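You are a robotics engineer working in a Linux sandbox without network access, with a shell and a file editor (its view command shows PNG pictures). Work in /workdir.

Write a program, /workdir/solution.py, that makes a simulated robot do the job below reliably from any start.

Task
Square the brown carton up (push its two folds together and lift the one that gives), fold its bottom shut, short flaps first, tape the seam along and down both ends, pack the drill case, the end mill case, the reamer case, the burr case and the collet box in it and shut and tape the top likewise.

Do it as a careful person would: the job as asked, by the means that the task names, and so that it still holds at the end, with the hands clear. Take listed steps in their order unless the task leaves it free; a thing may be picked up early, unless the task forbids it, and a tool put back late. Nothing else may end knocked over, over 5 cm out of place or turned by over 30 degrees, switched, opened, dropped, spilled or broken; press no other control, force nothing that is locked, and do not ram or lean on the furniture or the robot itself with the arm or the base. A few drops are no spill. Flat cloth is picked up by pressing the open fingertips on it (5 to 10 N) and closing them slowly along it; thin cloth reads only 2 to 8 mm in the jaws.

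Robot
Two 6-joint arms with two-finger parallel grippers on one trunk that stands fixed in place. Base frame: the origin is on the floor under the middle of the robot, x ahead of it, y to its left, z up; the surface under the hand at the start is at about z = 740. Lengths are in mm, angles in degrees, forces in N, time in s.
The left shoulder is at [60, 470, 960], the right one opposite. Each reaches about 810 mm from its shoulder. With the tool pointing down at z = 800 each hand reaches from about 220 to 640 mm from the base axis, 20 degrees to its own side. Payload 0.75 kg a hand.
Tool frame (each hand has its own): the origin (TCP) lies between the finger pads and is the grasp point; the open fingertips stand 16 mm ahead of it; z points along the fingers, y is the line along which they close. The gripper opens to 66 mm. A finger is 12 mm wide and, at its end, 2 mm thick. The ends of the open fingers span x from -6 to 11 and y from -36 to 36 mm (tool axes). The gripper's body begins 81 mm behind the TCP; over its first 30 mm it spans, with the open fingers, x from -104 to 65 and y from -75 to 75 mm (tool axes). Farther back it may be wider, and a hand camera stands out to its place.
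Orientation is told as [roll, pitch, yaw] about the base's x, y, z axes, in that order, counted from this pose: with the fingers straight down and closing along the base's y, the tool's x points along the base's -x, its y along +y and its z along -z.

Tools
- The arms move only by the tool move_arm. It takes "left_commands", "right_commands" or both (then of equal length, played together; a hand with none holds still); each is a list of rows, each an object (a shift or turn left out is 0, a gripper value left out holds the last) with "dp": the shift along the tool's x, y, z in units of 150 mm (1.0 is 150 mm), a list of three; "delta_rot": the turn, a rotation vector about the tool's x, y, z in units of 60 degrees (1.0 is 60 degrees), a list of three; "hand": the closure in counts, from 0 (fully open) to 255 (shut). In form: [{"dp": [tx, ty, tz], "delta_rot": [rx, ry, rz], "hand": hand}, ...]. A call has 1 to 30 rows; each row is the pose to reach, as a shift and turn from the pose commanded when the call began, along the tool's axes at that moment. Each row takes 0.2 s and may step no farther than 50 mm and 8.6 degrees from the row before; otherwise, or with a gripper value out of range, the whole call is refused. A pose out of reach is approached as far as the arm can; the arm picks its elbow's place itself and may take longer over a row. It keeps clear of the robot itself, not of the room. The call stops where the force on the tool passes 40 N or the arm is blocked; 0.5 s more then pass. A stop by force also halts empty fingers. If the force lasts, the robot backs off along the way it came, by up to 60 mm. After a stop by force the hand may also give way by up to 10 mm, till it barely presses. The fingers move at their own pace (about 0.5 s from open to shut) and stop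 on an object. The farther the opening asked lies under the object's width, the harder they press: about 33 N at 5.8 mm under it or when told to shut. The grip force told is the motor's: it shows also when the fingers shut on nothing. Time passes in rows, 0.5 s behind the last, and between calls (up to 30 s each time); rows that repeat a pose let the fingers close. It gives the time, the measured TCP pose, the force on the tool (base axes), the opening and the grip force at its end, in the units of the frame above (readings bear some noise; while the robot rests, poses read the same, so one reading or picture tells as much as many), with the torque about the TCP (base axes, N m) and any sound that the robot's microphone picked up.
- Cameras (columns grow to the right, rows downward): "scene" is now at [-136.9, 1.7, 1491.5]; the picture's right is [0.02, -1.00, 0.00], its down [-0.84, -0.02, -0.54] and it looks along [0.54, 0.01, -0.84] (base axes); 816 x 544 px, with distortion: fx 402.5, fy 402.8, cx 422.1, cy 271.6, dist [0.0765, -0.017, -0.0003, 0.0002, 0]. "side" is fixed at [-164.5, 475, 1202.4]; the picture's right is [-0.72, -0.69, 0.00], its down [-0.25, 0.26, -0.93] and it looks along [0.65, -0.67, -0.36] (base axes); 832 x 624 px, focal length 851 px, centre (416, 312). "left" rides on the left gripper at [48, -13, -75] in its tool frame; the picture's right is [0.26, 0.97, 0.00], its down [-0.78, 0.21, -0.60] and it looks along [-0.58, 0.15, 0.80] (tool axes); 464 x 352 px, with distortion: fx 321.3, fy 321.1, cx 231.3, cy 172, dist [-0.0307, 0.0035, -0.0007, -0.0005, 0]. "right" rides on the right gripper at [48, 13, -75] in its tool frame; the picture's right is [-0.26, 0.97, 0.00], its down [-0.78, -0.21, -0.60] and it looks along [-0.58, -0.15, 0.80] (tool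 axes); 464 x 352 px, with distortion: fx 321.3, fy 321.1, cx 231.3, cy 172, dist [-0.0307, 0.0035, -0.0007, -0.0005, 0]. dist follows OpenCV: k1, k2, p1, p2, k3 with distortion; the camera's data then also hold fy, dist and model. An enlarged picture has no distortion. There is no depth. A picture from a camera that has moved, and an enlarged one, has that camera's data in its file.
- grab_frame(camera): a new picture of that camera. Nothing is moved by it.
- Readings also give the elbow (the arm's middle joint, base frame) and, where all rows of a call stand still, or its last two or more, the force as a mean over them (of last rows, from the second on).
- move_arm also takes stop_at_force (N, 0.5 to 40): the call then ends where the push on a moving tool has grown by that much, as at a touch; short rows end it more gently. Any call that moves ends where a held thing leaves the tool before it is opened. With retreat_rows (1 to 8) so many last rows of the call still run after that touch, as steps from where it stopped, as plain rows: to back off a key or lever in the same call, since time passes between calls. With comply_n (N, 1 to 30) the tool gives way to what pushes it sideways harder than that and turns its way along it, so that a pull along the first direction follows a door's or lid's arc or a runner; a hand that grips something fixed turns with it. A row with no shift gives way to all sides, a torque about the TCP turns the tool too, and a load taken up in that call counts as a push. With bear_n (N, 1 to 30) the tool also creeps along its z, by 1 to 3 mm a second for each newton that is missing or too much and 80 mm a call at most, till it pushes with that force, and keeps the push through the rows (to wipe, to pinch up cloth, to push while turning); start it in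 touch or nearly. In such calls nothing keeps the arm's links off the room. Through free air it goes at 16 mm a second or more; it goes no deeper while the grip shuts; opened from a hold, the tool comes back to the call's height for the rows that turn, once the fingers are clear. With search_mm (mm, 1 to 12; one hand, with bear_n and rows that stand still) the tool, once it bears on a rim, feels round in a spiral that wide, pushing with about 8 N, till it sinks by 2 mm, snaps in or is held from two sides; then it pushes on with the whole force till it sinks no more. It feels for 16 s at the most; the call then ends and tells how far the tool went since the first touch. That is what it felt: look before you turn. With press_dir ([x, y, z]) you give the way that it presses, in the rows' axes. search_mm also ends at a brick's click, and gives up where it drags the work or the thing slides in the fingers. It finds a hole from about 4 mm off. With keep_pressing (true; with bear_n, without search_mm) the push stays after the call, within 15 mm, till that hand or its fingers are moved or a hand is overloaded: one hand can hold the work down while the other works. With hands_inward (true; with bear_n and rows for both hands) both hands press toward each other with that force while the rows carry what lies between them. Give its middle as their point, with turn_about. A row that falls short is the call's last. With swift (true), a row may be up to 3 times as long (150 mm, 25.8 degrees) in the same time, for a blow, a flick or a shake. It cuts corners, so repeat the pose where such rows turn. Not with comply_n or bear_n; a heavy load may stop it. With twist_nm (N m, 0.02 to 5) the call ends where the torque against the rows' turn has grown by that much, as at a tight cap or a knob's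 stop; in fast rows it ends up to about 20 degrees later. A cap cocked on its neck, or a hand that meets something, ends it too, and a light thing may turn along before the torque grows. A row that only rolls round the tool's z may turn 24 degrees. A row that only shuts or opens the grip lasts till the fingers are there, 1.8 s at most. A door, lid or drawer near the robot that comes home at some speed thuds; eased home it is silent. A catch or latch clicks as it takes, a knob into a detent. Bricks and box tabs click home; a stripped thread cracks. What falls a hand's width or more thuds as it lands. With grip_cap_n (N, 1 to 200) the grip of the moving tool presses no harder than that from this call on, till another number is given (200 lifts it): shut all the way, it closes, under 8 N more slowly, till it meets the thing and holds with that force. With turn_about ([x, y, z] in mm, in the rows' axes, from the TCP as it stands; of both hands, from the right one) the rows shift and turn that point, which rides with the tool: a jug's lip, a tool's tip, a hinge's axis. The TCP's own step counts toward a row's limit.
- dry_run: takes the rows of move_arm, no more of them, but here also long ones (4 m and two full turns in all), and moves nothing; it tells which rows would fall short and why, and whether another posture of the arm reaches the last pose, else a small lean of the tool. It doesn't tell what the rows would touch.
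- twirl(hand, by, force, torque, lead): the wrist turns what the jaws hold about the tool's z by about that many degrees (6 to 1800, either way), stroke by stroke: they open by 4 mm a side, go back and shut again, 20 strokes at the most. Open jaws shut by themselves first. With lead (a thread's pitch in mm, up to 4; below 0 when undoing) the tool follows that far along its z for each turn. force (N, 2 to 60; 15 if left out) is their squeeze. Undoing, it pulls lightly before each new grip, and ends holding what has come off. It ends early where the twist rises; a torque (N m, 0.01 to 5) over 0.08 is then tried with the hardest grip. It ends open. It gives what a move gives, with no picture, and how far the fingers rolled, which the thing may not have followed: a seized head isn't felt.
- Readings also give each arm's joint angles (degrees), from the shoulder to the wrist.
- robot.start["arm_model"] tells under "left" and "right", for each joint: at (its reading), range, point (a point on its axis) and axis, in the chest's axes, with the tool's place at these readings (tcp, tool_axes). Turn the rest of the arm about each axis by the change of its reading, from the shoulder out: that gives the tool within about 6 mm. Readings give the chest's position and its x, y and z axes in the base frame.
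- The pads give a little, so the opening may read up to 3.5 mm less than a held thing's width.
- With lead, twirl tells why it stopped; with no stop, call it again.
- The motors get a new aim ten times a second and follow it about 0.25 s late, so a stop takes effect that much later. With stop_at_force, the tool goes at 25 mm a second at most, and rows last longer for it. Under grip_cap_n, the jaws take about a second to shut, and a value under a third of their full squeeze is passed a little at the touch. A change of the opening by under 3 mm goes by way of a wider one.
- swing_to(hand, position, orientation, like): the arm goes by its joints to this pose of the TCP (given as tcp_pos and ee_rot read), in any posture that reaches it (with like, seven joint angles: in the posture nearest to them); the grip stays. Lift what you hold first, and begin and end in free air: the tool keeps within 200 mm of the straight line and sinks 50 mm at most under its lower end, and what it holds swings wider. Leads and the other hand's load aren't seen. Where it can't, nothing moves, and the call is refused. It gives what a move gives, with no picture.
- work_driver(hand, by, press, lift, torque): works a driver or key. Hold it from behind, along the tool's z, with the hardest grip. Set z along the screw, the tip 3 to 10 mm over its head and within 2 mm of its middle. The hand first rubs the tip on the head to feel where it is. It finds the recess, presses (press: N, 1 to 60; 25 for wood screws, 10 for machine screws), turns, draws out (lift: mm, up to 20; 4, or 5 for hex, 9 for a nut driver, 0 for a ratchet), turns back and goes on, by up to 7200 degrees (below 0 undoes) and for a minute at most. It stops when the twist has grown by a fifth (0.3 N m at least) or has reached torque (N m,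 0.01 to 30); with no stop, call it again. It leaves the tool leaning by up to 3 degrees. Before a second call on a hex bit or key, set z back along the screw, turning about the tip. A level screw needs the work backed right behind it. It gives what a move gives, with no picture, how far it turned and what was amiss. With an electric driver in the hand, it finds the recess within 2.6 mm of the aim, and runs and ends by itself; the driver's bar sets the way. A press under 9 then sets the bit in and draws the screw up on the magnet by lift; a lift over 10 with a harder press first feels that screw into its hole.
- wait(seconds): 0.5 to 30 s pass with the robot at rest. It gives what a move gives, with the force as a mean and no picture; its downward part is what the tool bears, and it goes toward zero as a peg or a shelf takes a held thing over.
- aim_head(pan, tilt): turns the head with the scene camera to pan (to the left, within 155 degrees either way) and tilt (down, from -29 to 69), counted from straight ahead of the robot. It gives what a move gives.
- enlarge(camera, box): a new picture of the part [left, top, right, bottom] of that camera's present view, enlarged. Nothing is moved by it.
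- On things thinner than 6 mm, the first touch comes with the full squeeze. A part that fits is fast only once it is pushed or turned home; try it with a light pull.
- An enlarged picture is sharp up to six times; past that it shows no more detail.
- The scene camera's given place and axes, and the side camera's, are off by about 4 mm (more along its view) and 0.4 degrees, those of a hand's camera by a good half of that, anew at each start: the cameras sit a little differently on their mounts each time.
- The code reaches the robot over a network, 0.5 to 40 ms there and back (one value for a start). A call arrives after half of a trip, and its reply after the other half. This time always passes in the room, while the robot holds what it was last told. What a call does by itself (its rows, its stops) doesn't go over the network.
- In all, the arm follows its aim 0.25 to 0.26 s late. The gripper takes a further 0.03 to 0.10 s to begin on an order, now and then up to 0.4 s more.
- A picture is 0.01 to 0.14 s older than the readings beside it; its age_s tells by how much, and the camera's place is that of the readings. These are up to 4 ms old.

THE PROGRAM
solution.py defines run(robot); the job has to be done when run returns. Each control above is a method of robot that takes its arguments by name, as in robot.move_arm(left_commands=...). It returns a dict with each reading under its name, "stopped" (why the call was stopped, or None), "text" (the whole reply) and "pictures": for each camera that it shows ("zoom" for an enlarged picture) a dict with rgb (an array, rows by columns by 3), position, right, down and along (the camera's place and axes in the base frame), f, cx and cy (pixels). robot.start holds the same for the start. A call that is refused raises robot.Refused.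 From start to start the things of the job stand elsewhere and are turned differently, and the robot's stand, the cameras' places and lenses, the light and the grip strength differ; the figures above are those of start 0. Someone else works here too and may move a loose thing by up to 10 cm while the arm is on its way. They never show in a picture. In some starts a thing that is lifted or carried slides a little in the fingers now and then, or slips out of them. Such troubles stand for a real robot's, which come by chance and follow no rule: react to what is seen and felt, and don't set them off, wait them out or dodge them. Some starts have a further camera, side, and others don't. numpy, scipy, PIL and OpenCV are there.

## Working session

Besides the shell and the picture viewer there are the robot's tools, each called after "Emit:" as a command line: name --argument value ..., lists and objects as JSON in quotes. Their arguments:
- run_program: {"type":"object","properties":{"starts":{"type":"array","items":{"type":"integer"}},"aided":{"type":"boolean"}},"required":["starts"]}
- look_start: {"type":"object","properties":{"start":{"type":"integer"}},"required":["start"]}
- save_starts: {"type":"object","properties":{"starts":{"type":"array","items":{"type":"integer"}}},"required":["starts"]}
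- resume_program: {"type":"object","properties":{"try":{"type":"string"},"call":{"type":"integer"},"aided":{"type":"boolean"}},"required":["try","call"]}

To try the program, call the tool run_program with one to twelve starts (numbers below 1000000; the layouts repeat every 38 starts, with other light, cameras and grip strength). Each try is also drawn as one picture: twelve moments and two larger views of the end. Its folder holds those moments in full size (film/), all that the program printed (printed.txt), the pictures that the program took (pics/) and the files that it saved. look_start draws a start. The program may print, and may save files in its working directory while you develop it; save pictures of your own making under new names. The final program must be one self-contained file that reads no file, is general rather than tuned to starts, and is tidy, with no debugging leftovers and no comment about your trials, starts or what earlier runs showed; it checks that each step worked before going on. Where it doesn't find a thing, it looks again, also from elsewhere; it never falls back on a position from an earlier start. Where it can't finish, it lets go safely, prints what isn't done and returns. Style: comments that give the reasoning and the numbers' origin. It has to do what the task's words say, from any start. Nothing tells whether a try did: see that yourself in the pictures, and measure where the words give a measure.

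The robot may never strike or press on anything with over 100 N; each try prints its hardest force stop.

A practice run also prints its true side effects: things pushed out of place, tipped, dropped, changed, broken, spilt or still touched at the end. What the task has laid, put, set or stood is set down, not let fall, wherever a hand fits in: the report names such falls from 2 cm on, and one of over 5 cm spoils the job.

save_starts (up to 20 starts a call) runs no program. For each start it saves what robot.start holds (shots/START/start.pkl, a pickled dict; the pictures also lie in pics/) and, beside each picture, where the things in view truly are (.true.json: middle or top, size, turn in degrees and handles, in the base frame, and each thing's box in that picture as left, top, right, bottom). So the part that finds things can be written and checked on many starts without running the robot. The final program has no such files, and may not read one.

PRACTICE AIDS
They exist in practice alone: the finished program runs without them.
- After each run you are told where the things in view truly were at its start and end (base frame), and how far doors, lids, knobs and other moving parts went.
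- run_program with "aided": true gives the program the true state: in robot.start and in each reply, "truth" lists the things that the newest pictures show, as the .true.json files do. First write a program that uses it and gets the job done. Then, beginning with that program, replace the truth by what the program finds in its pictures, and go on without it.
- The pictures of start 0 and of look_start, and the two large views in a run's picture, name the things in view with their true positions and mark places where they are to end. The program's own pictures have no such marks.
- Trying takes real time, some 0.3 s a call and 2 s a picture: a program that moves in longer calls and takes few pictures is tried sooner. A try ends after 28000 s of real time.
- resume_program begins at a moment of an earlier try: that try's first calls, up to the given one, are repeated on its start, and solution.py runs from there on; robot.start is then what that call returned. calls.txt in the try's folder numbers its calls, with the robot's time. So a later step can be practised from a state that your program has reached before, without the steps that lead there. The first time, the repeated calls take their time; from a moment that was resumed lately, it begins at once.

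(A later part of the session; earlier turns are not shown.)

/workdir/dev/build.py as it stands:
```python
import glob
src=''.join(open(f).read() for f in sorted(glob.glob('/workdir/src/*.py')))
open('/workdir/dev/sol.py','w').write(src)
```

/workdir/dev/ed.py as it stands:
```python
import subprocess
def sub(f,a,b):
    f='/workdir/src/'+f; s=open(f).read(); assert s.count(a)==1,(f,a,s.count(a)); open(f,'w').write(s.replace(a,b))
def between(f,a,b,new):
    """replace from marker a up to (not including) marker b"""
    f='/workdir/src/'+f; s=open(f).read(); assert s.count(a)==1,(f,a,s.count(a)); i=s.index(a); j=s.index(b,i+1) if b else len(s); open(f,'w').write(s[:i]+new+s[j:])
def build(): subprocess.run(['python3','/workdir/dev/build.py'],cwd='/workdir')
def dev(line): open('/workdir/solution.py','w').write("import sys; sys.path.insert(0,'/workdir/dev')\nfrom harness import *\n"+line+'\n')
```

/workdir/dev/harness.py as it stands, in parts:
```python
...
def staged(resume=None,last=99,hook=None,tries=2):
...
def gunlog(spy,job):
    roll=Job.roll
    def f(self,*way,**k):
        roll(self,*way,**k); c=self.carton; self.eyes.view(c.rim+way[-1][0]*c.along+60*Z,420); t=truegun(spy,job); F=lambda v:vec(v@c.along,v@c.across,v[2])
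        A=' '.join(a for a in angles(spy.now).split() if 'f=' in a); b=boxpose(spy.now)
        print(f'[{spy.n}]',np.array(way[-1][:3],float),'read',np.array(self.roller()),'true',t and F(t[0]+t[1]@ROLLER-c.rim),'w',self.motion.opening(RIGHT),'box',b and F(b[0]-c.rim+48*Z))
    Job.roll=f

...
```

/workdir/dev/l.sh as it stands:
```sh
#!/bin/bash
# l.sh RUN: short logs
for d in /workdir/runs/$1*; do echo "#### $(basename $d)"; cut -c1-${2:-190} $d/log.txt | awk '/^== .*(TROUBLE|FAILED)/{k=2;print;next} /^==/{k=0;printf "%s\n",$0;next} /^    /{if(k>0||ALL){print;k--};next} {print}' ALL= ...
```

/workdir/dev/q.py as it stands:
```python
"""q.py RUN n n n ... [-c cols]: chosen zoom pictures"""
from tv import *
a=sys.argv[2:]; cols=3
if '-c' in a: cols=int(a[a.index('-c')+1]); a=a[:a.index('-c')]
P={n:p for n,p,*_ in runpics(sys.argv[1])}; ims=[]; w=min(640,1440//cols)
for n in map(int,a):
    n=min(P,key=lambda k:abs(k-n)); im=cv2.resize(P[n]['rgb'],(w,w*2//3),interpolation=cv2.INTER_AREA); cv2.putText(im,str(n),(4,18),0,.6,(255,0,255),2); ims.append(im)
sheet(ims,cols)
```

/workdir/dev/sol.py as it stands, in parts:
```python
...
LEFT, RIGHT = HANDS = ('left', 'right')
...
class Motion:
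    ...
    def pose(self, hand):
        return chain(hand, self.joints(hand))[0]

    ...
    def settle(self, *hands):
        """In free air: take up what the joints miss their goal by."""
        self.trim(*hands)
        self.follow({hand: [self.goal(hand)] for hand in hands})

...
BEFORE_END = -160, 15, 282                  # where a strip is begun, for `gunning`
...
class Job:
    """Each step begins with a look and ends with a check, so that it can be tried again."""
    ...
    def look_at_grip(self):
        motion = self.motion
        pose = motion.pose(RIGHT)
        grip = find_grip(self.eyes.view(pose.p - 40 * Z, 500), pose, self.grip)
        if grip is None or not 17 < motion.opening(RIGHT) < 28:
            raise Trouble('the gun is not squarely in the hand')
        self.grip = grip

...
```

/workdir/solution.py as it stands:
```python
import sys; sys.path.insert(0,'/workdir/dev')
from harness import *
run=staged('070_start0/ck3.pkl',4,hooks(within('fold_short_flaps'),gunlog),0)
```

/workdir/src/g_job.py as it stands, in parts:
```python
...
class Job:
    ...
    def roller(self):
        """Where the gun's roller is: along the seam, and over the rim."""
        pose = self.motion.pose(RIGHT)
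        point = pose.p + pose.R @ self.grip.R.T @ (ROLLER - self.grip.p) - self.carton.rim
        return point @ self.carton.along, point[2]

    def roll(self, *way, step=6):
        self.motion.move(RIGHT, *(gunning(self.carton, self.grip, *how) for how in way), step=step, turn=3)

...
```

Emit:
resume_program --try "070_start0" --call 176 --aided true

```text
start 0: the program ran to its end; ended at 663 s after 181 calls; force stops 0; side effects: none; picture: runs/074_start0/film.png
truly, at the start (base frame, mm): brown carton middle [445.0, -277.0, 742.0], turned -82.0 degrees; drill case middle [347.0, -48.0, 751.0], turned 27.0 degrees; brown carton inside top [404.0, -283.0, 818.0], turned -82.0 degrees; end mill case middle [417.0, 79.0, 752.0], turned -27.0 degrees; reamer case middle [510.0, -49.0, 753.0], turned 66.0 degrees; burr case middle [599.0, 130.0, 750.0], turned 26.0 degrees; collet box middle [475.0, 209.0, 764.0], turned -87.0 degrees; brown carton left wall middle [442.0, -252.0, 748.0], turned to 2.0 degrees (shut 90.0, open 0.0); brown carton left bottom flap middle [360.0, -264.0, 748.0], turned to 0.0 degrees (shut 90.0, open 0.0); brown carton front bottom flap middle [360.0, -289.0, 742.0], turned to 0.0 degrees (shut 90.0, open 0.0); brown carton left top flap middle [523.0, -241.0, 748.0], turned to 0.0 degrees (shut 90.0, open 0.0); brown carton front top flap middle [531.0, -265.0, 742.0], turned to 0.0 degrees (shut 90.0, open 0.0); brown carton back wall middle [466.0, -426.0, 751.0], turned to 178.0 degrees (shut 90.0, open 0.0); brown carton back bottom flap middle [381.0, -438.0, 751.0], turned to 0.0 degrees (shut 90.0, open 0.0); brown carton back top flap middle [552.0, -414.0, 751.0], turned to 0.0 degrees (shut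 90.0, open 0.0); brown carton right bottom flap middle [388.0, -462.0, 744.0], turned to -0.0 degrees (shut 90.0, open 0.0)
truly, at the end (base frame, mm): brown carton middle [342.0, -166.0, 864.0], turned -34.0 degrees; drill case middle [542.0, 132.0, 751.0], turned -46.0 degrees; brown carton inside top [384.0, -102.0, 906.0], turned -34.0 degrees; end mill case middle [399.0, 199.0, 752.0], turned 89.0 degrees; reamer case middle [339.0, 205.0, 753.0], turned -91.0 degrees; burr case middle [594.0, 214.0, 750.0], turned -90.0 degrees; collet box middle [475.0, 209.0, 764.0], turned -87.0 degrees; brown carton back bottom flap middle [410.0, -72.0, 912.0], turned to 90.4 degrees (shut 90.0, open 0.0); brown carton back wall middle [431.0, -41.0, 864.0], turned to 92.1 degrees (shut 90.0, open 0.0); brown carton left bottom flap middle [333.0, -69.0, 906.0], turned to 93.5 degrees (shut 90.0, open 0.0); brown carton left wall middle [302.0, -46.0, 864.0], turned to 87.9 degrees (shut 90.0, open 0.0)
truly, parts that move: brown carton left wall turns from 90 (shut) to 0 (open) degrees: 2 at the start, 2 to 88 on the way, 87.9 at the end; brown carton left bottom flap turns from 90 (shut) to 0 (open) degrees: 0 at the start, 0 to 159.3 on the way, 93.5 at the end; brown carton front bottom flap turns from 90 (shut) to 0 (open) degrees: 0 at the start, -0.3 to 90.5 on the way, 90.3 at the end; brown carton left top flap turns from 90 (shut) to 0 (open) degrees: 0 at the start, 0 to 0 on the way, 0 at the end; brown carton front top flap turns from 90 (shut) to 0 (open) degrees: 0 at the start, -0.2 to 1.5 on the way, 0.9 at the end; brown carton back wall turns from 90 (shut) to 0 (open) degrees: 178 at the start, 92 to 178 on the way, 92.1 at the end; brown carton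 back bottom flap turns from 90 (shut) to 0 (open) degrees: 0 at the start, -6.3 to 90.5 on the way, 90.4 at the end; brown carton back top flap turns from 90 (shut) to 0 (open) degrees: 0 at the start, 0 to 2 on the way, 2 at the end
```

```bash
cd /workdir/dev; ./l.sh 074 175 1 | sed -E 's/np\.(float|int)64//g; s/ heard .*//; s/ [bf][bt]f=[-0-9.]*//g; s/ [lr]tf=[-0-9.]*//g' | head -90
```

```text
#### 074_start0
[199]  lbf=2.3 rbf=3.5 box [-6.7  2.2  0.2] -1 0 lag [-0.3 -1.8 -0.3] [ 3.2 -0.3 -0.2] F 0 0
[201]  lbf=5.5 rbf=9.5 box [-6.3  0.5  1. ] -1 0 lag [ 2.4  0.  -0.7] [-5.6  1.3 -1. ] F 4 4
[203]  lbf=8.7 rbf=11.8 box [-3.   0.6  0.5] -1 0 lag [ 2.4  0.  -0.7] [ 2.4 -0.6 -1.2] F 4 4
[205]  lbf=11.1 rbf=19.7 box [-1.2  0.4  0. ] -1 0 lag [2.  0.2 0.3] [ 5.8 -0.7 -4. ] F 3 4
[207]  lbf=11.1 rbf=36 box [-1.2  0.8  0. ] -1 0 lag [ 2.7 -0.2 -0.4] [ 5.1 -1.1 -4.6] F 3 4
[209]  lbf=11.2 rbf=50.7 box [-1.1  0.9  0. ] -1 0 lag [ 2.6 -0.8  0.1] [ 5.3 -0.7 -6.3] F 2 4
[211]  lbf=10.9 rbf=63.9 box [-1.2  0.8  0. ] -1 0 lag [ 1.9 -0.8  0.2] [  5.4  -0.1 -10.1] F 1 4
[213]  lbf=8.3 rbf=84 box [-4.  -1.1  0. ] -2 0 lag [ 2.2 -0.2  0.2] [ 5.7 -0.3 -7.8] F 0 4
[215]  lbf=8.2 rbf=103.5 box [-4.1 -1.   0. ] -2 0 lag [ 2.2 -0.2  0.2] [ 4.5 -0.2 -5.3] F 0 4
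[217]  lbf=1.3 rbf=104.6 box [-4.  -1.1  0. ] -2 0 lag [0.8 1.9 5.8] [ 3.2  0.8 -5.8] F 0 3
[219]  lbf=1.2 rbf=105.3 box [-3.9 -1.1 -0.1] -2 0 lag [1.9 1.9 6.9] [ 3.1  0.6 -5.3] F 0 3
[221]  lbf=1.2 rbf=105.4 box [-3.9 -1.1 -0.1] -2 0 lag [0.9 1.3 0.1] [ 2.1  0.3 -4.8] F 0 3
[223]  lbf=6 rbf=104.8 box [-0.4 -1.8 -0.1] -2 0 lag [ 4.3  2.8 -1.6] [-4.7  1.4 -3.9] F 4 5
[225]  lbf=15.1 rbf=104.8 box [-0.2 -1.7 -0.1] -2 0 lag [ 1.3  1.9 -2. ] [-5.6  1.5 -3.9] F 4 5
[227]  lbf=29.6 rbf=104.8 box [-0.2 -1.7 -0.1] -2 0 lag [ 1.3  2.  -1.5] [-5.7  1.2 -3.9] F 4 5
[229]  lbf=44.1 rbf=105 box [-0.2 -1.7 -0.1] -2 0 lag [ 1.8  2.8 -1.4] [-5.6  1.4 -3. ] F 4 4
[231]  lbf=58.5 rbf=105.8 box [-0.2 -1.6 -0.1] -2 0 lag [ 1.9  2.6 -1. ] [-5.6  1.1 -2.3] F 4 4
[233]  lbf=73.2 rbf=105.9 box [-0.3 -1.7  0. ] -2 0 lag [ 1.7  2.5 -0.4] [-5.6  1.1 -2.3] F 4 3
[235]  lbf=88.2 rbf=106 box [-0.4 -1.1  0. ] -2 0 lag [1.6 1.9 0.3] [-4.4  1.  -2.7] F 4 3
[237]  lbf=104.1 rbf=106.1 box [-0.4 -1.1  0. ] -2 0 lag [0.9 2.4 0.3] [-4.4  1.  -2.7] F 4 3
[239]  lbf=114.6 rbf=108.4 box [-0.6 -1.3  0. ] -2 0 lag [1.3 2.  2.8] [-10.1   2.2  -6. ] F 2 2
[241]  lbf=131.1 rbf=125.9 box [-0.7 -2.   0. ] -2 0 lag [ 3.9  3.  -0.5] [-10.1   4.2  -9. ] F 0 0
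  [242] NOTE  stopped in row 1 (left hand): the held thing left the tool; the commanded pose is now the measured o
  [250] fold_short_flaps [329.0, -166.0, 864.0] -42.0 90 rbf=106 rw=87.3
  [274] fold_long_flaps [342.0, -171.0, 864.0] -34.0 90 bw=92 lbf=93.6 lw=88 rbf=94 rw=88
[288] [-160.   15.  282.] read [-156.5   21.1] true [-161.   -10.3   13.2] w 21.7 box [ 1.3 -0.3 -0.1]
  [289] grip [-59.9 -17.5  -3.1] 54
[291] [-145.  -55.  282.] read [-141.5  -54.3] true [-146.     1.4  -53.2] w 21.7 box [ 1.3 -0.3 -0.1]
[294] [-116.  -30.  282.] read [-98.9 -25.4] true [-115.7   -0.2  -28.8] w 21.8 box [ 1.4 -0.6 -0.1]
[296] [-116.  -12.  282.] read [-99.2  -1.4] true [-112.9   -3.    -4. ] w 21.8 box [ 1.5 -0.7 -0.1]
[298] [-116.   -8.  282.] read [-98.9   0.3] true [-113.7   -4.    -2. ] w 21.8 box [ 1.5 -0.7 -0.1]
[300] [-116.   -4.  282.] read [-97.5   5.7] true [-113.6   -2.9    2.6] w 21.8 box [ 1.5 -0.7 -0.1]
[302] [-116.    0.  282.] read [-90.6  14.1] true [-105.5   -3.3   10.3] w 21.8 box [ 1.5 -0.7 -0.1]
[304] [-66.6  14.1 279. ] read [-54.5  12.7] true [-58.7   3.9  14.1] w 21.6 box [ 1.5 -0.7 -0.1]
[306] [-20.   14.1 276. ] read [-7.9 13.2] true [-14.1   5.3  13.4] w 21.6 box [ 1.5 -0.7 -0.1]
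[312] [ 65.   13.2 208. ] read [74.6  6.8] true [70.1  0.8 12.5] w 22.0 box [ 2.4 -1.2 -0.2]
[314] [ 69.    6.8 208. ] read [76.2  5.8] true [69.4  1.5 13.9] w 22.1 box [ 2.4 -1.2 -0.2]
[316] [ 73.    6.8 208. ] read [78.8  4.9] true [73.   0.1 12. ] w 22.1 box [ 2.4 -1.2 -0.2]
[318] [ 77.    6.8 208. ] read [83.5  5.3] true [74.9  1.9 13.3] w 22.1 box [ 2.4 -1.2 -0.2]
[320] [ 81.    6.8 208. ] read [88.5  4.6] true [81.1  0.6 12. ] w 22.3 box [ 2.4 -1.2 -0.2]
[322] [ 85.    6.8 208. ] read [91.8  4.3] true [84.6  1.9 12.2] w 22.3 box [ 2.4 -1.2 -0.2]
[324] [ 89.    6.8 208. ] read [96.3  4.6] true [89.2  3.  11.9] w 22.3 box [ 2.4 -1.2 -0.2]
[326] [ 93.    6.8 208. ] read [100.4   4.5] true [92.9  3.  11.9] w 22.3 box [ 2.4 -1.2 -0.2]
[328] [ 97.    6.8 208. ] read [104.6   4.1] true [96.   2.8 13.3] w 22.3 box [ 2.4 -1.2 -0.2]
[330] [101.    6.8 208. ] read [109.2   4. ] true [101.2   3.5  13. ] w 22.3 box [ 2.4 -1.2 -0.2]
[332] [105.    6.8 208. ] read [120.6  -0.7] true [123.6   7.4  -7.9] w 22.3 box [ 2.4 -1.2 -0.2]
[334] [105.  -13.2 208. ] read [116.1 -23.8] true [118.3   7.4 -29.2] w 21.8 box [ 2.4 -1.2 -0.2]
[336] [105.  -51.2 208. ] read [114.7 -60.2] true [118.    4.6 -67.3] w 21.9 box [ 2.3 -1.2 -0.2]
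[338] [159.7 -55.2 250. ] read [153.7 -56.3] true [156.8   2.6 -59.2] w 21.8 box [ 2.3 -1.2 -0.2]
  [339] NOTE heard: snap None
[340] [150.  60. 255.] read [143.6  64.5] true [149.1   2.4  63.6] w 21.8 box [ 2.4 -1.3 -0.2]
  [340] strip whole True
[342] [-130.   40.  280.] read [-132.2   46.4] true [-132.     6.7   48.5] w 21.7 box [ 2.4 -1.3 -0.2]
== [357] 4 fold and tape its bottom t=660 cpu=42
    [342.0, -166.0, 864.0] -34.0 90 bw=92.1 lbf=93.5 lw=87.9
    true [ 386.5 -103.3  864. ] yaw -33.8 up [ 0. -0. -1.] th 87.9 | seen [ 385.  -101.3  146.9   -3.3  912.    90.    95.    90.    95. ]
```

```bash
cd /workdir/dev; python3 - <<'EOF'
from ed import *
between('g_job.py','        along, level = self.roller()\n        self.roll((along + 4','        along, level = self.roller()\n        if along < -45','''        level = self.roller()[1]
        self.roll((-110, level + 1, 281, (4, -1)), (-101, level + 1, 280, (3, -4)), (-88, level, 279, (3, -7)), step=3)
        self.roll((-20, level, 276, (3, -8)))
''')
build()
dev("run=staged(None,99,None,2)")
EOF
python3 q.py 074_start0 356 357 -c 2
```

```text
(no output)
```

View /workdir/view/s.png

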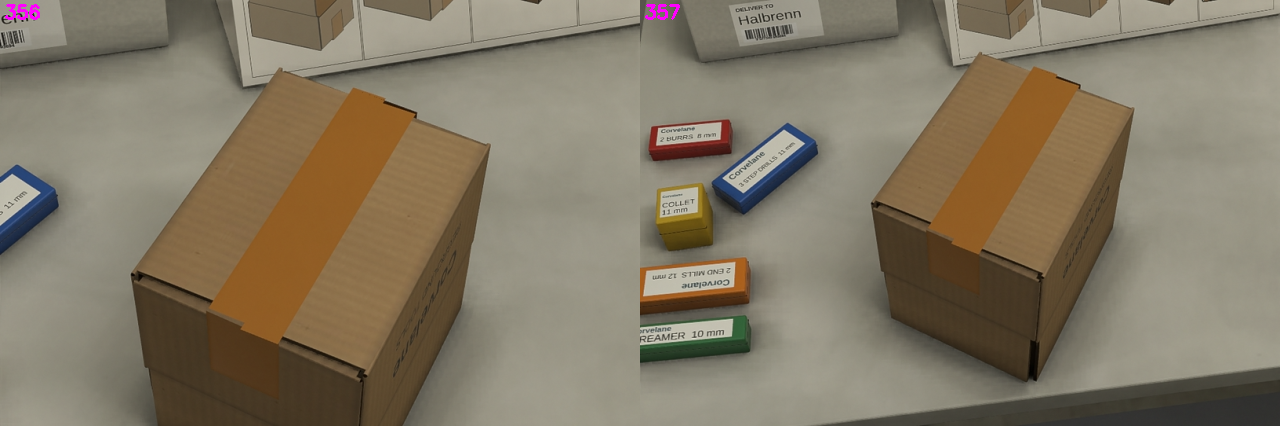

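Emit:
run_program --starts '[53,54,66,69]' --aided true

```text
start 53: the program ran to its end; ended at 1442 s after 679 calls; force stops 0; side effects: pk carton back top is still touched; pk carton front top is still touched; pk gun is still touched; picture: runs/075_start53/film.png
truly, at the start (base frame, mm): brown carton middle [345.0, -305.0, 742.0], turned -73.0 degrees; drill case middle [347.0, -126.0, 751.0], turned -163.0 degrees; brown carton inside top [304.0, -317.0, 818.0], turned -73.0 degrees; end mill case middle [320.0, 48.0, 752.0], turned -90.0 degrees; reamer case middle [494.0, -118.0, 753.0], turned -154.0 degrees; burr case middle [475.0, -22.0, 750.0], turned 175.0 degrees; collet box middle [421.0, 61.0, 764.0], turned 160.0 degrees; brown carton back bottom flap middle [306.0, -473.0, 751.0], turned to 0.0 degrees (shut 90.0, open 0.0); brown carton front bottom flap middle [262.0, -330.0, 742.0], turned to 0.0 degrees (shut 90.0, open 0.0); brown carton left bottom flap middle [258.0, -305.0, 748.0], turned to 0.0 degrees (shut 90.0, open 0.0); brown carton right bottom flap middle [318.0, -496.0, 744.0], turned to -0.0 degrees (shut 90.0, open 0.0); brown carton back wall middle [389.0, -448.0, 751.0], turned to 178.0 degrees (shut 90.0, open 0.0); brown carton left wall middle [337.0, -281.0, 748.0], turned to 2.0 degrees (shut 90.0, open 0.0); brown carton right wall middle [396.0, -472.0, 744.0], turned to 2.0 degrees (shut 90.0, open 0.0); brown carton back top flap middle [471.0, -422.0, 751.0], turned to 0.0 degrees (shut 90.0, open 0.0); brown carton left top flap middle [416.0, -256.0, 748.0], turned to 0.0 degrees (shut 90.0, open 0.0)
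truly, at the end (base frame, mm): brown carton middle [443.0, -43.0, 790.0], turned -44.0 degrees; drill case middle [437.0, -130.0, 758.0], turned 46.0 degrees; brown carton inside top [390.0, -99.0, 748.0], turned -44.0 degrees; end mill case middle [354.0, -62.0, 759.0], turned -131.0 degrees; reamer case middle [400.0, -93.0, 756.0], turned -135.0 degrees; burr case middle [373.0, -116.0, 779.0], turned 45.0 degrees; collet box middle [420.0, -65.0, 793.0], turned -43.0 degrees; brown carton left top flap middle [345.0, -55.0, 834.0], turned to 90.0 degrees (shut 90.0, open 0.0); brown carton back top flap middle [365.0, -128.0, 838.0], turned to 90.3 degrees (shut 90.0, open 0.0); brown carton front top flap middle [416.0, -71.0, 838.0], turned to 90.3 degrees (shut 90.0, open 0.0); blue tape gun middle [488.0, -192.0, 994.0], turned -47.0 degrees; brown carton left wall middle [317.0, -30.0, 790.0], turned to 89.1 degrees (shut 90.0, open 0.0); brown carton back wall middle [338.0, -156.0, 790.0], turned to 90.9 degrees (shut 90.0, open 0.0); brown carton right top flap middle [436.0, -144.0, 834.0], turned to 90.0 degrees (shut 90.0, open 0.0); brown carton left bottom flap middle [345.0, -55.0, 745.0], turned to 89.7 degrees (shut 90.0, open 0.0); brown carton back bottom flap middle [365.0, -128.0, 742.0], turned to 90.0 degrees (shut 90.0, open 0.0)
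truly, parts that move: brown carton back bottom flap turns from 90 (shut) to 0 (open) degrees: 0 at the start, -1.5 to 90.6 on the way, 90 at the end; brown carton front bottom flap turns from 90 (shut) to 0 (open) degrees: 0 at the start, -0.4 to 90.5 on the way, 90 at the end; brown carton left bottom flap turns from 90 (shut) to 0 (open) degrees: 0 at the start, 0 to 162.5 on the way, 89.7 at the end; brown carton right bottom flap turns from 90 (shut) to 0 (open) degrees: -0 at the start, -0 to 172 on the way, 89.7 at the end; brown carton back wall turns from 90 (shut) to 0 (open) degrees: 178 at the start, 82.8 to 178 on the way, 90.9 at the end; brown carton left wall turns from 90 (shut) to 0 (open) degrees: 2 at the start, 2 to 97.2 on the way, 89.1 at the end; brown carton right wall turns from 90 (shut) to 0 (open) degrees: 2 at the start, 2 to 97.2 on the way, 89.1 at the end; brown carton back top flap turns from 90 (shut) to 0 (open) degrees: 0 at the start, -124.9 to 90.3 on the way, 90.3 at the end

start 54: the program ran to its end; ended at 293 s after 137 calls; force stops 0; side effects: none; picture: runs/075_start54/film.png
truly, at the start (base frame, mm): brown carton middle [359.0, -247.0, 742.0], turned -98.0 degrees; drill case middle [339.0, 3.0, 751.0], turned -29.0 degrees; brown carton inside top [317.0, -242.0, 818.0], turned -98.0 degrees; end mill case middle [391.0, 116.0, 752.0], turned 20.0 degrees; reamer case middle [473.0, -60.0, 753.0], turned -60.0 degrees; burr case middle [575.0, 48.0, 750.0], turned -95.0 degrees; collet box middle [512.0, 160.0, 764.0], turned -57.0 degrees; brown carton back top flap middle [424.0, -408.0, 751.0], turned to 0.0 degrees (shut 90.0, open 0.0); brown carton right top flap middle [417.0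, -432.0, 744.0], turned to -0.0 degrees (shut 90.0, open 0.0); brown carton front top flap middle [444.0, -259.0, 742.0], turned to 0.0 degrees (shut 90.0, open 0.0); brown carton left top flap middle [444.0, -234.0, 748.0], turned to 0.0 degrees (shut 90.0, open 0.0); brown carton back wall middle [338.0, -396.0, 751.0], turned to 178.0 degrees (shut 90.0, open 0.0); leaflet middle [686.0, -234.0, 873.0], turned -87.0 degrees; brown carton right wall middle [335.0, -421.0, 744.0], turned to 2.0 degrees (shut 90.0, open 0.0); brown carton left wall middle [362.0, -222.0, 748.0], turned to 2.0 degrees (shut 90.0, open 0.0); blue tape gun middle [447.0, -574.0, 769.0], turned -2.0 degrees
truly, at the end (base frame, mm): brown carton middle [359.0, -247.0, 742.0], turned -98.0 degrees; drill case middle [397.0, 257.0, 751.0], turned 90.0 degrees; brown carton inside top [317.0, -242.0, 818.0], turned -98.0 degrees; end mill case middle [487.0, 264.0, 752.0], turned -91.0 degrees; reamer case middle [325.0, 247.0, 753.0], turned 89.0 degrees; burr case middle [639.0, 117.0, 750.0], turned -94.0 degrees; collet box middle [512.0, 160.0, 764.0], turned -57.0 degrees; brown carton back wall middle [338.0, -396.0, 751.0], turned to 178.0 degrees (shut 90.0, open 0.0); brown carton right wall middle [335.0, -421.0, 744.0], turned to 2.0 degrees (shut 90.0, open 0.0); brown carton back top flap middle [424.0, -408.0, 751.0], turned to 0.0 degrees (shut 90.0, open 0.0); brown carton right top flap middle [417.0, -432.0, 744.0], turned to -0.0 degrees (shut 90.0, open 0.0); brown carton back bottom flap middle [253.0, -384.0, 751.0], turned to 0.0 degrees (shut 90.0, open 0.0); brown carton right bottom flap middle [253.0, -409.0, 744.0], turned to -0.0 degrees (shut 90.0, open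 0.0); blue tape gun middle [447.0, -574.0, 769.0], turned -2.0 degrees; brown carton left wall middle [362.0, -222.0, 748.0], turned to 2.0 degrees (shut 90.0, open 0.0); brown carton front top flap middle [444.0, -259.0, 742.0], turned to 0.0 degrees (shut 90.0, open 0.0)
truly, parts that move: brown carton back top flap turns from 90 (shut) to 0 (open) degrees: 0 at the start, 0 to 0 on the way, 0 at the end; brown carton right top flap turns from 90 (shut) to 0 (open) degrees: -0 at the start, -0 to -0 on the way, -0 at the end; brown carton front top flap turns from 90 (shut) to 0 (open) degrees: 0 at the start, 0 to 0 on the way, 0 at the end; brown carton left top flap turns from 90 (shut) to 0 (open) degrees: 0 at the start, 0 to 0 on the way, 0 at the end; brown carton back wall turns from 90 (shut) to 0 (open) degrees: 178 at the start, 178 to 178 on the way, 178 at the end; brown carton right wall turns from 90 (shut) to 0 (open) degrees: 2 at the start, 2 to 2 on the way, 2 at the end; brown carton left wall turns from 90 (shut) to 0 (open) degrees: 2 at the start, 2 to 2 on the way, 2 at the end; brown carton right bottom flap turns from 90 (shut) to 0 (open) degrees: -0 at the start, -0 to -0 on the way, -0 at the end

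start 66: the program ran to its end; ended at 546 s after 257 calls; force stops 0; side effects: none; picture: runs/075_start66/film.png
truly, at the start (base frame, mm): drill case middle [409.0, -96.0, 751.0], turned -28.0 degrees; brown carton inside top [367.0, -303.0, 818.0], turned -126.0 degrees; end mill case middle [360.0, 99.0, 752.0], turned -95.0 degrees; reamer case middle [611.0, -116.0, 753.0], turned 100.0 degrees; burr case middle [477.0, 71.0, 750.0], turned 107.0 degrees; collet box middle [291.0, -50.0, 764.0], turned 26.0 degrees; brown carton left top flap middle [482.0, -357.0, 748.0], turned to 0.0 degrees (shut 90.0, open 0.0); brown carton left wall middle [416.0, -308.0, 748.0], turned to 2.0 degrees (shut 90.0, open 0.0); brown carton front top flap middle [471.0, -379.0, 742.0], turned to 0.0 degrees (shut 90.0, open 0.0); brown carton left bottom flap middle [350.0, -259.0, 748.0], turned to 0.0 degrees (shut 90.0, open 0.0); brown carton back top flap middle [381.0, -500.0, 751.0], turned to 0.0 degrees (shut 90.0, open 0.0); brown carton back wall middle [312.0, -448.0, 751.0], turned to 178.0 degrees (shut 90.0, open 0.0); brown carton front bottom flap middle [332.0, -276.0, 742.0], turned to 0.0 degrees (shut 90.0, open 0.0); brown carton right top flap middle [363.0, -518.0, 744.0], turned to -0.0 degrees (shut 90.0, open 0.0); brown carton right wall middle [297.0, -469.0, 744.0], turned to 2.0 degrees (shut 90.0, open 0.0); brown carton back bottom flap middle [243.0, -397.0, 751.0], turned to 0.0 degrees (shut 90.0, open 0.0)
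truly, at the end (base frame, mm): brown carton middle [401.0, -328.0, 742.0], turned -126.0 degrees; drill case middle [541.0, 117.0, 751.0], turned -45.0 degrees; brown carton inside top [367.0, -303.0, 818.0], turned -126.0 degrees; end mill case middle [582.0, 196.0, 752.0], turned -179.0 degrees; reamer case middle [611.0, -116.0, 753.0], turned 100.0 degrees; burr case middle [293.0, 193.0, 750.0], turned -179.0 degrees; collet box middle [482.0, 190.0, 764.0], turned -89.0 degrees; taped white parcel middle [770.0, 50.0, 790.0], turned -86.0 degrees; brown carton back wall middle [312.0, -448.0, 751.0], turned to 178.0 degrees (shut 90.0, open 0.0); brown carton back top flap middle [381.0, -500.0, 751.0], turned to 0.0 degrees (shut 90.0, open 0.0); brown carton right wall middle [297.0, -469.0, 744.0], turned to 2.0 degrees (shut 90.0, open 0.0); brown carton back bottom flap middle [243.0, -397.0, 751.0], turned to 0.0 degrees (shut 90.0, open 0.0); brown carton right top flap middle [363.0, -518.0, 744.0], turned to -0.0 degrees (shut 90.0, open 0.0); brown carton left wall middle [416.0, -308.0, 748.0], turned to 2.0 degrees (shut 90.0, open 0.0); brown carton front top flap middle [471.0, -379.0, 742.0], turned to 0.0 degrees (shut 90.0, open 0.0); brown carton left top flap middle [482.0, -357.0, 748.0], turned to 0.0 degrees (shut 90.0, open 0.0)
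truly, parts that move: brown carton left top flap turns from 90 (shut) to 0 (open) degrees: 0 at the start, 0 to 0 on the way, 0 at the end; brown carton left wall turns from 90 (shut) to 0 (open) degrees: 2 at the start, 2 to 2 on the way, 2 at the end; brown carton front top flap turns from 90 (shut) to 0 (open) degrees: 0 at the start, 0 to 0 on the way, 0 at the end; brown carton left bottom flap turns from 90 (shut) to 0 (open) degrees: 0 at the start, 0 to 0 on the way, 0 at the end; brown carton back top flap turns from 90 (shut) to 0 (open) degrees: 0 at the start, 0 to 0 on the way, 0 at the end; brown carton back wall turns from 90 (shut) to 0 (open) degrees: 178 at the start, 178 to 178 on the way, 178 at the end; brown carton front bottom flap turns from 90 (shut) to 0 (open) degrees: 0 at the start, 0 to 0 on the way, 0 at the end; brown carton right top flap turns from 90 (shut) to 0 (open) degrees: -0 at the start, -0 to -0 on the way, -0 at the end

start 69: the program ran to its end; ended at 739 s after 345 calls; force stops 0; side effects: pk carton back bottom is still touched; pk carton front bottom is still touched; picture: runs/075_start69/film.png
truly, at the start (base frame, mm): brown carton middle [433.0, -295.0, 742.0], turned -98.0 degrees; drill case middle [343.0, -20.0, 751.0], turned -21.0 degrees; brown carton inside top [391.0, -289.0, 818.0], turned -98.0 degrees; end mill case middle [351.0, 104.0, 752.0], turned -65.0 degrees; reamer case middle [366.0, -99.0, 753.0], turned 10.0 degrees; burr case middle [487.0, -29.0, 750.0], turned 33.0 degrees; collet box middle [534.0, 110.0, 764.0], turned -96.0 degrees; brown carton front bottom flap middle [347.0, -283.0, 742.0], turned to 0.0 degrees (shut 90.0, open 0.0); brown carton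 left bottom flap middle [355.0, -258.0, 748.0], turned to 0.0 degrees (shut 90.0, open 0.0); brown carton back bottom flap middle [326.0, -431.0, 751.0], turned to 0.0 degrees (shut 90.0, open 0.0); brown carton back wall middle [411.0, -443.0, 751.0], turned to 178.0 degrees (shut 90.0, open 0.0); brown carton left wall middle [436.0, -270.0, 748.0], turned to 2.0 degrees (shut 90.0, open 0.0); brown carton right bottom flap middle [326.0, -457.0, 744.0], turned to -0.0 degrees (shut 90.0, open 0.0); brown carton right wall middle [408.0, -468.0, 744.0], turned to 2.0 degrees (shut 90.0, open 0.0); brown carton left top flap middle [518.0, -282.0, 748.0], turned to 0.0 degrees (shut 90.0, open 0.0); brown carton front top flap middle [518.0, -307.0, 742.0], turned to 0.0 degrees (shut 90.0, open 0.0)
truly, at the end (base frame, mm): brown carton middle [338.0, -160.0, 864.0], turned -36.0 degrees; drill case middle [308.0, 192.0, 751.0], turned 0.0 degrees; brown carton inside top [383.0, -98.0, 906.0], turned -36.0 degrees; end mill case middle [477.0, 161.0, 752.0], turned 90.0 degrees; reamer case middle [574.0, -755.0, 753.0], turned -179.0 degrees; burr case middle [602.0, -607.0, 750.0], turned -179.0 degrees; collet box middle [602.0, 137.0, 764.0], turned -90.0 degrees; brown carton left bottom flap middle [333.0, -63.0, 905.0], turned to 94.6 degrees (shut 90.0, open 0.0); brown carton front bottom flap middle [360.0, -129.0, 912.0], turned to 90.4 degrees (shut 90.0, open 0.0); brown carton back bottom flap middle [411.0, -70.0, 912.0], turned to 89.7 degrees (shut 90.0, open 0.0); brown carton left wall middle [304.0, -39.0, 864.0], turned to 87.4 degrees (shut 90.0, open 0.0); brown carton right bottom flap middle [438.0, -136.0, 905.0], turned to 94.6 degrees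 (shut 90.0, open 0.0); brown carton back wall middle [434.0, -40.0, 864.0], turned to 92.6 degrees (shut 90.0, open 0.0); brown carton left top flap middle [304.0, -39.0, 781.0], turned to 0.0 degrees (shut 90.0, open 0.0); brown carton right wall middle [468.0, -160.0, 864.0], turned to 87.4 degrees (shut 90.0, open 0.0); brown carton front top flap middle [337.0, -160.0, 778.0], turned to -1.4 degrees (shut 90.0, open 0.0)
truly, parts that move: brown carton front bottom flap turns from 90 (shut) to 0 (open) degrees: 0 at the start, 0 to 90.6 on the way, 90.4 at the end; brown carton left bottom flap turns from 90 (shut) to 0 (open) degrees: 0 at the start, 0 to 162.3 on the way, 94.6 at the end; brown carton back bottom flap turns from 90 (shut) to 0 (open) degrees: 0 at the start, -1.5 to 90.6 on the way, 89.7 at the end; brown carton back wall turns from 90 (shut) to 0 (open) degrees: 178 at the start, 83 to 178 on the way, 92.6 at the end; brown carton left wall turns from 90 (shut) to 0 (open) degrees: 2 at the start, 2 to 97 on the way, 87.4 at the end; brown carton right bottom flap turns from 90 (shut) to 0 (open) degrees: -0 at the start, -0 to 162.5 on the way, 94.6 at the end; brown carton right wall turns from 90 (shut) to 0 (open) degrees: 2 at the start, 2 to 97 on the way, 87.4 at the end; brown carton left top flap turns from 90 (shut) to 0 (open) degrees: 0 at the start, 0 to 0 on the way, 0 at the end
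```

```bash
cd /workdir/dev; cat > m.sh <<'EOF'
#!/bin/bash
# m.sh RUN [cols]: only what is unusual
/workdir/dev/l.sh $1 400 | sed -E 's/np\.(float|int)64//g; s/ heard .*//; s/; the commanded pose.*//; s/ \(the readings.*//' | grep -vE '^ +\[[0-9]+\] (picked|fold gave True|strip whole True|NOTE heard: snap None)' | grep -vE '^== \[[0-9]+\] (0|2|3|5|6|7|8|9|10) ' | cut -c1-${2:-190}
EOF
chmod +x m.sh; ./m.sh 075
```

```text
#### 075_start53
== [148] 1 make room t=334 cpu=51
  [232] NOTE  stopped in row 2 (left hand): the held thing left the tool
  [240] fold_short_flaps [331.0, -161.0, 864.0] -42.0 90 bbf=-1.4 fbf=-0.4 ftf=0.2 rbf=107.3 rtf=0 rw=87.3
  [264] fold_long_flaps [343.0, -166.0, 864.0] -34.0 90 bbf=90.5 bw=91.3 fbf=90.5 ftf=0.5 lbf=94 ltf=0 lw=88.7 rbf=95.2 rw=88.7
  [278] grip [-59.7 -17.5  -1.5] 54
== [320] 4 fold and tape its bottom t=729 cpu=100
== [464] 11 pack the collet box t=1013 cpu=154
  [498] fold_short_flaps [441.0, -48.0, 790.0] -44.0 90 btf=-71.5 bw=91.3 rtf=85.6 rw=88.7
  [529] fold_long_flaps [443.0, -45.0, 790.0] -43.0 90 bbf=90 btf=90.2 bw=90.9 fbf=90 ftf=90.3 lbf=89.7 ltf=90 lw=89.1 rtf=90
  [543] grip [-58.5 -17.5  -4.1] 54
  [546] NOTE heard: rip, snap, rip None
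  at seal:1975 > tape:1946 > f:101 > lay_strip:1920
Trying to fold and tape its top: the roller did not get over the first edge.
== [556] TROUBLE t=1200 cpu=183
    [443.0, -44.0, 790.0] -43.0 90 bbf=90 btf=90.3 bw=90.9 ftf=90.3 lbf=89.7 ltf=90 lw=89.1 rtf=90
    true [ 391.5 -100.9  789.8] yaw -43.0 up [ 0. -0.  1.] th 89.1 | seen [ 384.7 -101.2  136.8    0.   838.    90.    90.    90.    90. ]
  [590] fold_long_flaps [443.0, -44.0, 790.0] -43.0 90 bbf=90 btf=90.3 bw=90.9 fbf=90 ftf=90.3 lbf=89.7 ltf=90 lw=89.1 rtf=90
  [604] grip [-59.5 -17.5  -1.2] 55
  [607] NOTE heard: rip, snap, rip None
  at seal:1975 > tape:1946 > f:101 > lay_strip:1920
Trying to fold and tape its top: the roller did not get over the first edge.
== [617] TROUBLE t=1322 cpu=195
    [443.0, -44.0, 790.0] -43.0 90 bbf=90 btf=90.3 bw=90.9 ftf=90.2 lbf=89.7 ltf=90 lw=89.1 rtf=90
    true [ 391.  -100.6  789.8] yaw -43.3 up [ 0. -0.  1.] th 89.1 | seen [ 384.4 -101.   137.2    0.7  838.    90.    90.    90.    90. ]
  [651] fold_long_flaps [443.0, -44.0, 790.0] -43.0 90 bbf=90 btf=90.3 bw=90.9 fbf=90 ftf=90.3 lbf=89.7 ltf=90 lw=89.1 rtf=90
  [665] grip [-56.1 -17.5  -3.1] 54
  [668] NOTE heard: rip, snap, rip None
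  at seal:1975 > tape:1946 > f:101 > lay_strip:1920
Trying to fold and tape its top: the roller did not get over the first edge.
== [678] TROUBLE t=1442 cpu=206
    [443.0, -43.0, 790.0] -44.0 90 bbf=90 btf=90.3 bw=90.9 ftf=90.3 lbf=89.7 ltf=90 lw=89.1 rtf=90
    true [390.6 -99.8 789.8] yaw -43.6 up [ 0. -0.  1.] th 89.1 | seen [ 384.1 -100.1  136.4    0.1  838.    90.    90.    90.    90. ]
== [679] FAILED t=1442 cpu=206
    [443.0, -43.0, 790.0] -44.0 90 bbf=90 btf=90.3 bw=90.9 ftf=90.3 lbf=89.7 ltf=90 lw=89.1 rtf=90
    true [390.6 -99.8 789.8] yaw -43.6 up [ 0. -0.  1.] th 89.1 | seen [ 384.1 -100.1  136.4    0.1  838.    90.    90.    90.    90. ]
#### 075_start54
  at clear_table:1673 > park:1661 > f:101 > pick:1631 > check_held:1638
Trying to make room: the burr case is not squarely in the jaws (0.0 mm).
== [82] TROUBLE t=192 cpu=37
    [359.0, -247.0, 742.0] -98.0 0 btf=0 bw=178 ftf=0 ltf=0 lw=2 rtf=-0
    true [ 348.3 -321.4  746.3] yaw -97.8 up [ 1.  -0.1 -0. ] th 2.0 | seen [ 345.  -320.5  -96.8]
  at clear_table:1676
Trying to make room: there is no room to move the burr case out of the way.
== [125] TROUBLE t=278 cpu=58
    [359.0, -247.0, 742.0] -98.0 0 bbf=0 btf=0 bw=178 ftf=0 ltf=0 rbf=-0 rtf=-0 rw=2
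    true [ 348.4 -321.5  746.3] yaw -97.7 up [ 1.  -0.1 -0. ] th 2.0 | seen [ 345.  -320.5  -96.8]
  at clear_table:1676
Trying to make room: there is no room to move the burr case out of the way.
== [136] TROUBLE t=287 cpu=64
    [359.0, -247.0, 742.0] -98.0 0 bbf=0 btf=0 bw=178 ftf=0 lw=2 rbf=-0 rtf=-0 rw=2
    true [ 348.5 -321.5  746.3] yaw -97.8 up [ 1.  -0.1  0. ] th 2.0 | seen [ 345.  -320.5  -96.8]
== [137] FAILED t=287 cpu=64
    [359.0, -247.0, 742.0] -98.0 0 bbf=0 btf=0 bw=178 ftf=0 lw=2 rbf=-0 rtf=-0 rw=2
    true [ 348.5 -321.5  746.3] yaw -97.8 up [ 1.  -0.1  0. ] th 2.0 | seen [ 345.  -320.5  -96.8]
#### 075_start66
  at clear_table:1673 > park:1661 > f:101 > pick:1631 > check_held:1638
Trying to make room: the collet box is not squarely in the jaws (0.0 mm).
== [101] TROUBLE t=243 cpu=48
    [401.0, -328.0, 742.0] -126.0 0 bbf=0 btf=0 bw=178 fbf=0 ftf=0 lbf=0 ltf=0 lw=2 rtf=-0
    true [ 356.6 -388.   746.3] yaw -126.5 up [ 0.8 -0.6 -0. ] th 2.0 | seen [ 352.5 -391.3 -125.6]
  [218] NOTE  stopped in row 6 (left hand): the held thing left the tool
  at clear_table:1673 > park:1661 > f:101 > pick:1633 > move:376
Trying to make room: stopped in row 6 (left hand): the held thing left the tool
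== [219] TROUBLE t=478 cpu=101
    [401.0, -328.0, 742.0] -126.0 0 bbf=0 btf=0 bw=178 ftf=0 ltf=0 lw=2 rtf=-0 rw=2
    true [ 356.5 -388.1  746.3] yaw -126.4 up [ 0.8 -0.6 -0. ] th 2.0 | seen [ 352.5 -391.3 -125.6]
  at clear_table:1673 > park:1661 > f:101 > pick:1634 > check_held:1638
Trying to make room: the drill case is not squarely in the jaws (35.3 mm).
== [256] TROUBLE t=546 cpu=119
    [401.0, -328.0, 742.0] -126.0 0 bbf=0 btf=0 bw=178 ftf=0 ltf=0 lw=2 rtf=-0 rw=2
    true [ 356.5 -388.1  746.3] yaw -126.4 up [ 0.8 -0.6 -0. ] th 2.0 | seen [ 352.5 -391.3 -125.6]
== [257] FAILED t=546 cpu=119
    [401.0, -328.0, 742.0] -126.0 0 bbf=0 btf=0 bw=178 ftf=0 ltf=0 lw=2 rtf=-0 rw=2
    true [ 356.5 -388.1  746.3] yaw -126.4 up [ 0.8 -0.6 -0. ] th 2.0 | seen [ 352.5 -391.3 -125.6]
#### 075_start69
  at clear_table:1673 > park:1661 > f:101 > pick:1631 > check_held:1638
Trying to make room: the collet box is not squarely in the jaws (0.0 mm).
== [66] TROUBLE t=162 cpu=28
    [433.0, -295.0, 742.0] -98.0 0 bbf=0 btf=0 bw=178 ltf=0 lw=2 rbf=-0 rtf=-0 rw=2
    true [ 421.9 -369.1  746.2] yaw -98.0 up [ 1.  -0.1 -0. ] th 2.0 | seen [ 408.5 -373.9  -97.6]
== [164] 1 make room t=371 cpu=70
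  [237] NOTE  stopped in row 1 (left hand): the held thing left the tool
  [245] fold_short_flaps [333.0, -159.0, 864.0] -43.0 90 fbf=0 ftf=0 rbf=106.5 rtf=-0 rw=87.3
  [270] fold_long_flaps [343.0, -164.0, 864.0] -36.0 90 bbf=90.4 bw=92.6 fbf=90.6 ftf=-0 lbf=101 ltf=0 lw=87.4 rbf=101.2 rw=87.4
  [284] grip [-58.8 -17.5  -2.1] 55
  at seal:1975 > tape:1946 > f:101 > lay_strip:1920
Trying to fold and tape its bottom: the roller did not get over the first edge.
== [295] TROUBLE t=669 cpu=112
    [336.0, -164.0, 864.0] -37.0 90 bbf=90.2 bw=92.2 fbf=90.6 lbf=99.4 ltf=0 lw=87.8 rbf=94.7 rw=87.8
    true [ 384.4 -104.5  863.9] yaw -37.1 up [-0.  0. -1.] th 87.8 | seen [ 380.  -107.4  144.    -2.6  912.    90.    90.    90.    95. ]
  [298] NOTE  stopped in row 1 (right hand): the held thing left the tool
Withdrawing: stopped in row 1 (right hand): the held thing left the tool
== [299] TROUBLE t=676 cpu=112
    [336.0, -165.0, 864.0] -37.0 90 bbf=88.2 bw=92.3 fbf=89 ftf=0.8 lbf=94.8 ltf=0 lw=87.7 rbf=94.7 rw=87.7
    true [ 385.  -105.2  863.9] yaw -37.3 up [-0.  0. -1.] th 87.7 | seen [ 380.  -107.4  144.    -2.6  912.    90.    90.    90.    95. ]
  [326] fold_long_flaps [337.0, -161.0, 864.0] -36.0 90 bbf=89.9 bw=92.6 fbf=90.4 ftf=-0.9 lbf=94.6 ltf=0 lw=87.4 rbf=94.6 rw=87.4
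  at seal:1974 > fetch_gun:1852 > approach:1577 > <lambda>:1852 > look_at_gun:1556
Trying to fold and tape its bottom: the tape gun was not found.
== [344] TROUBLE t=739 cpu=131
    [338.0, -160.0, 864.0] -36.0 90 bbf=89.7 bw=92.6 fbf=90.4 ftf=-1.4 lbf=94.6 ltf=0 lw=87.4 rbf=94.6 rw=87.4
    true [386.  -99.7 863.9] yaw -36.3 up [-0.  0. -1.] th 87.4 | seen [ 376.  -105.2  143.9   -3.   912.    90.    90.    90.    95. ]
== [345] FAILED t=739 cpu=131
    [338.0, -160.0, 864.0] -36.0 90 bbf=89.7 bw=92.6 fbf=90.4 ftf=-1.4 lbf=94.6 ltf=0 lw=87.4 rbf=94.6 rw=87.4
    true [386.  -99.7 863.9] yaw -36.3 up [-0.  0. -1.] th 87.4 | seen [ 376.  -105.2  143.9   -3.   912.    90.    90.    90.    95. ]
```

```bash
cd /workdir/dev; python3 q.py 075_start69 284 295 299 305 328 345 -c 3; cp ../view/s.png ../view/s1.png; grep -E "^==" ../runs/075_start69/log.txt | cut -c1-60 | head -5; sed -n '284,304p' ../runs/075_start69/calls.txt | tr '\n' ';'; python3 q.py 075_start53 543 556 617 -c 3
```

```text
== [50] 0 look over the table t=122 cpu=19 heard 
== [66] TROUBLE t=162 cpu=28 heard 
== [164] 1 make room t=371 cpu=70 heard 
== [197] 2 square the carton up t=449 cpu=76 heard 
== [213] 3 stand it bottom up t=488 cpu=81 heard 
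284 650.6 s enlarge;285 652.5 s move_arm;286 653.3 s move_arm;287 657.1 s move_arm;288 658.8 s move_arm;289 659.6 s move_arm;290 660.4 s move_arm;291 661.1 s move_arm;292 662.1 s move_arm;293 665.9 s move_arm;294 669.3 s move_arm;295 669.4 s enlarge;296 672.5 s move_arm;297 675.5 s move_arm;298 676.2 s move_arm;299 676.3 s enlarge;300 678.4 s move_arm;301 679.6 s move_arm;302 681.5 s move_arm;303 685.3 s move_arm;304 685.4 s enlarge;
```

View /workdir/view/s1.png

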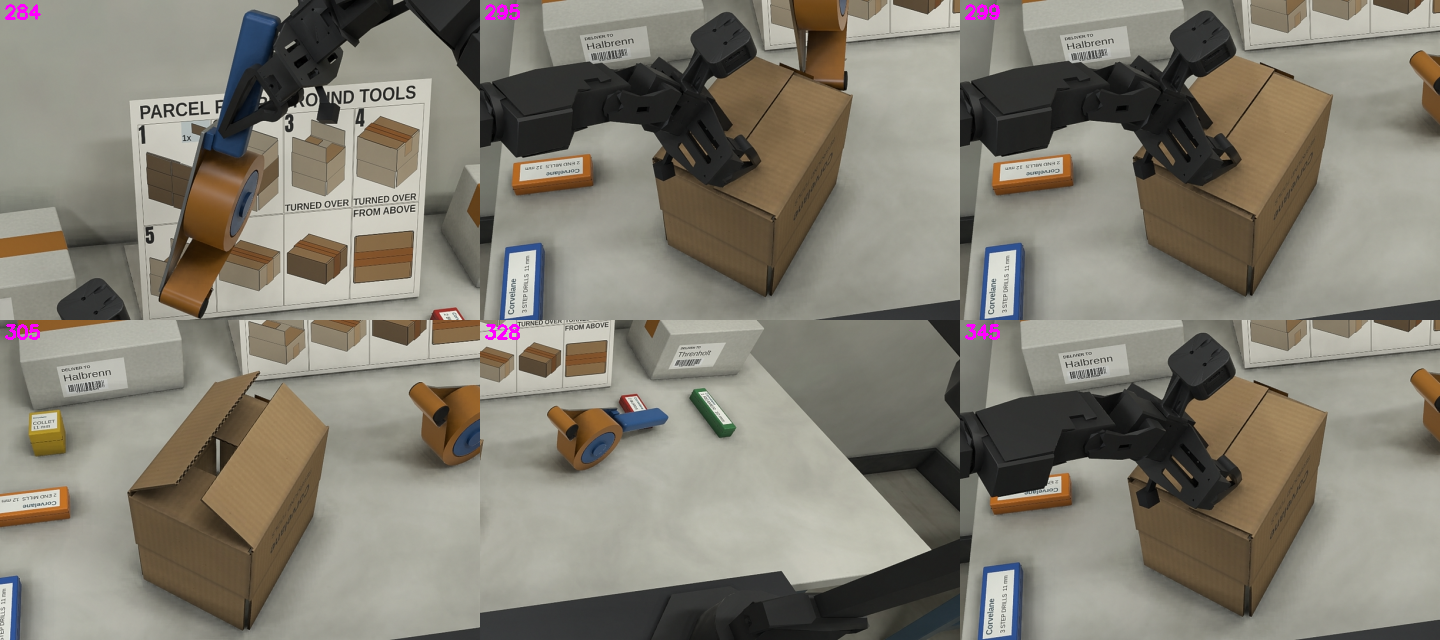

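View /workdir/view/s.png

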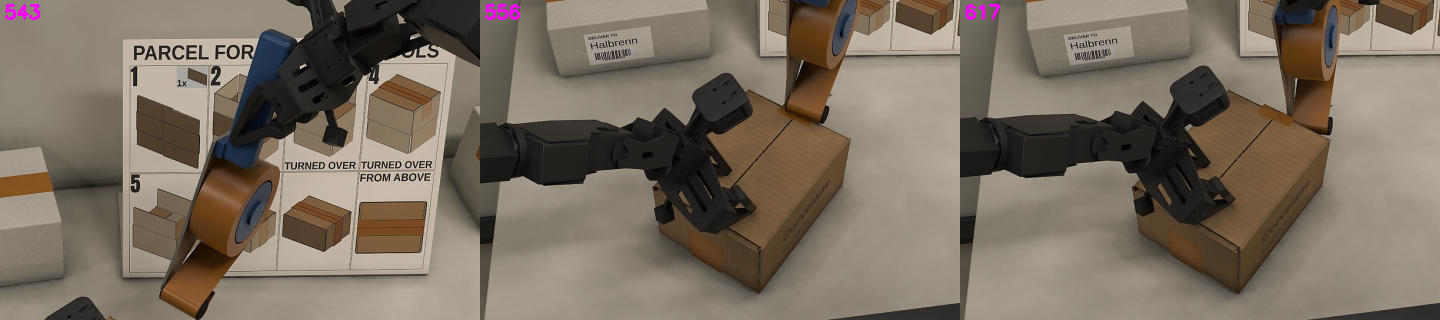

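```bash
cd /workdir/dev; cat > x2.py <<'EOF'
from harness import *
def lay(self,halfway):
    motion=self.motion
    self.roll(BEFORE_END, step=20); self.look_at_grip()
    for A,P in ((-116,(6,2)),(-106,(6,2)),(-106,(6,0))):
        print('---',A,P)
        self.roll((-145, -55, 282), step=20); motion.settle(RIGHT)
        self.roll((-135, -58, 282), (-116, -58, 282), (-116, -58, 282, (7, 0)), (A, -30, 282, (7, 2)))
        for level in range(-16,21,4): self.roll((A,level,282,P))
        self.roll((-88,18,279,(3,-2)),(-80,14,279,(3,-7)),step=3)
        self.roll((-80,50,279),BEFORE_END,step=20)
    raise Enough
def hook(spy,job):
    gunlog(spy,job); Job.lay_strip=lay
EOF
python3 - <<'EOF'
from ed import *
dev("import x2\nrun=staged('075_start69/ck3.pkl',4,x2.hook,0)")
EOF
```

```text
(no output)
```

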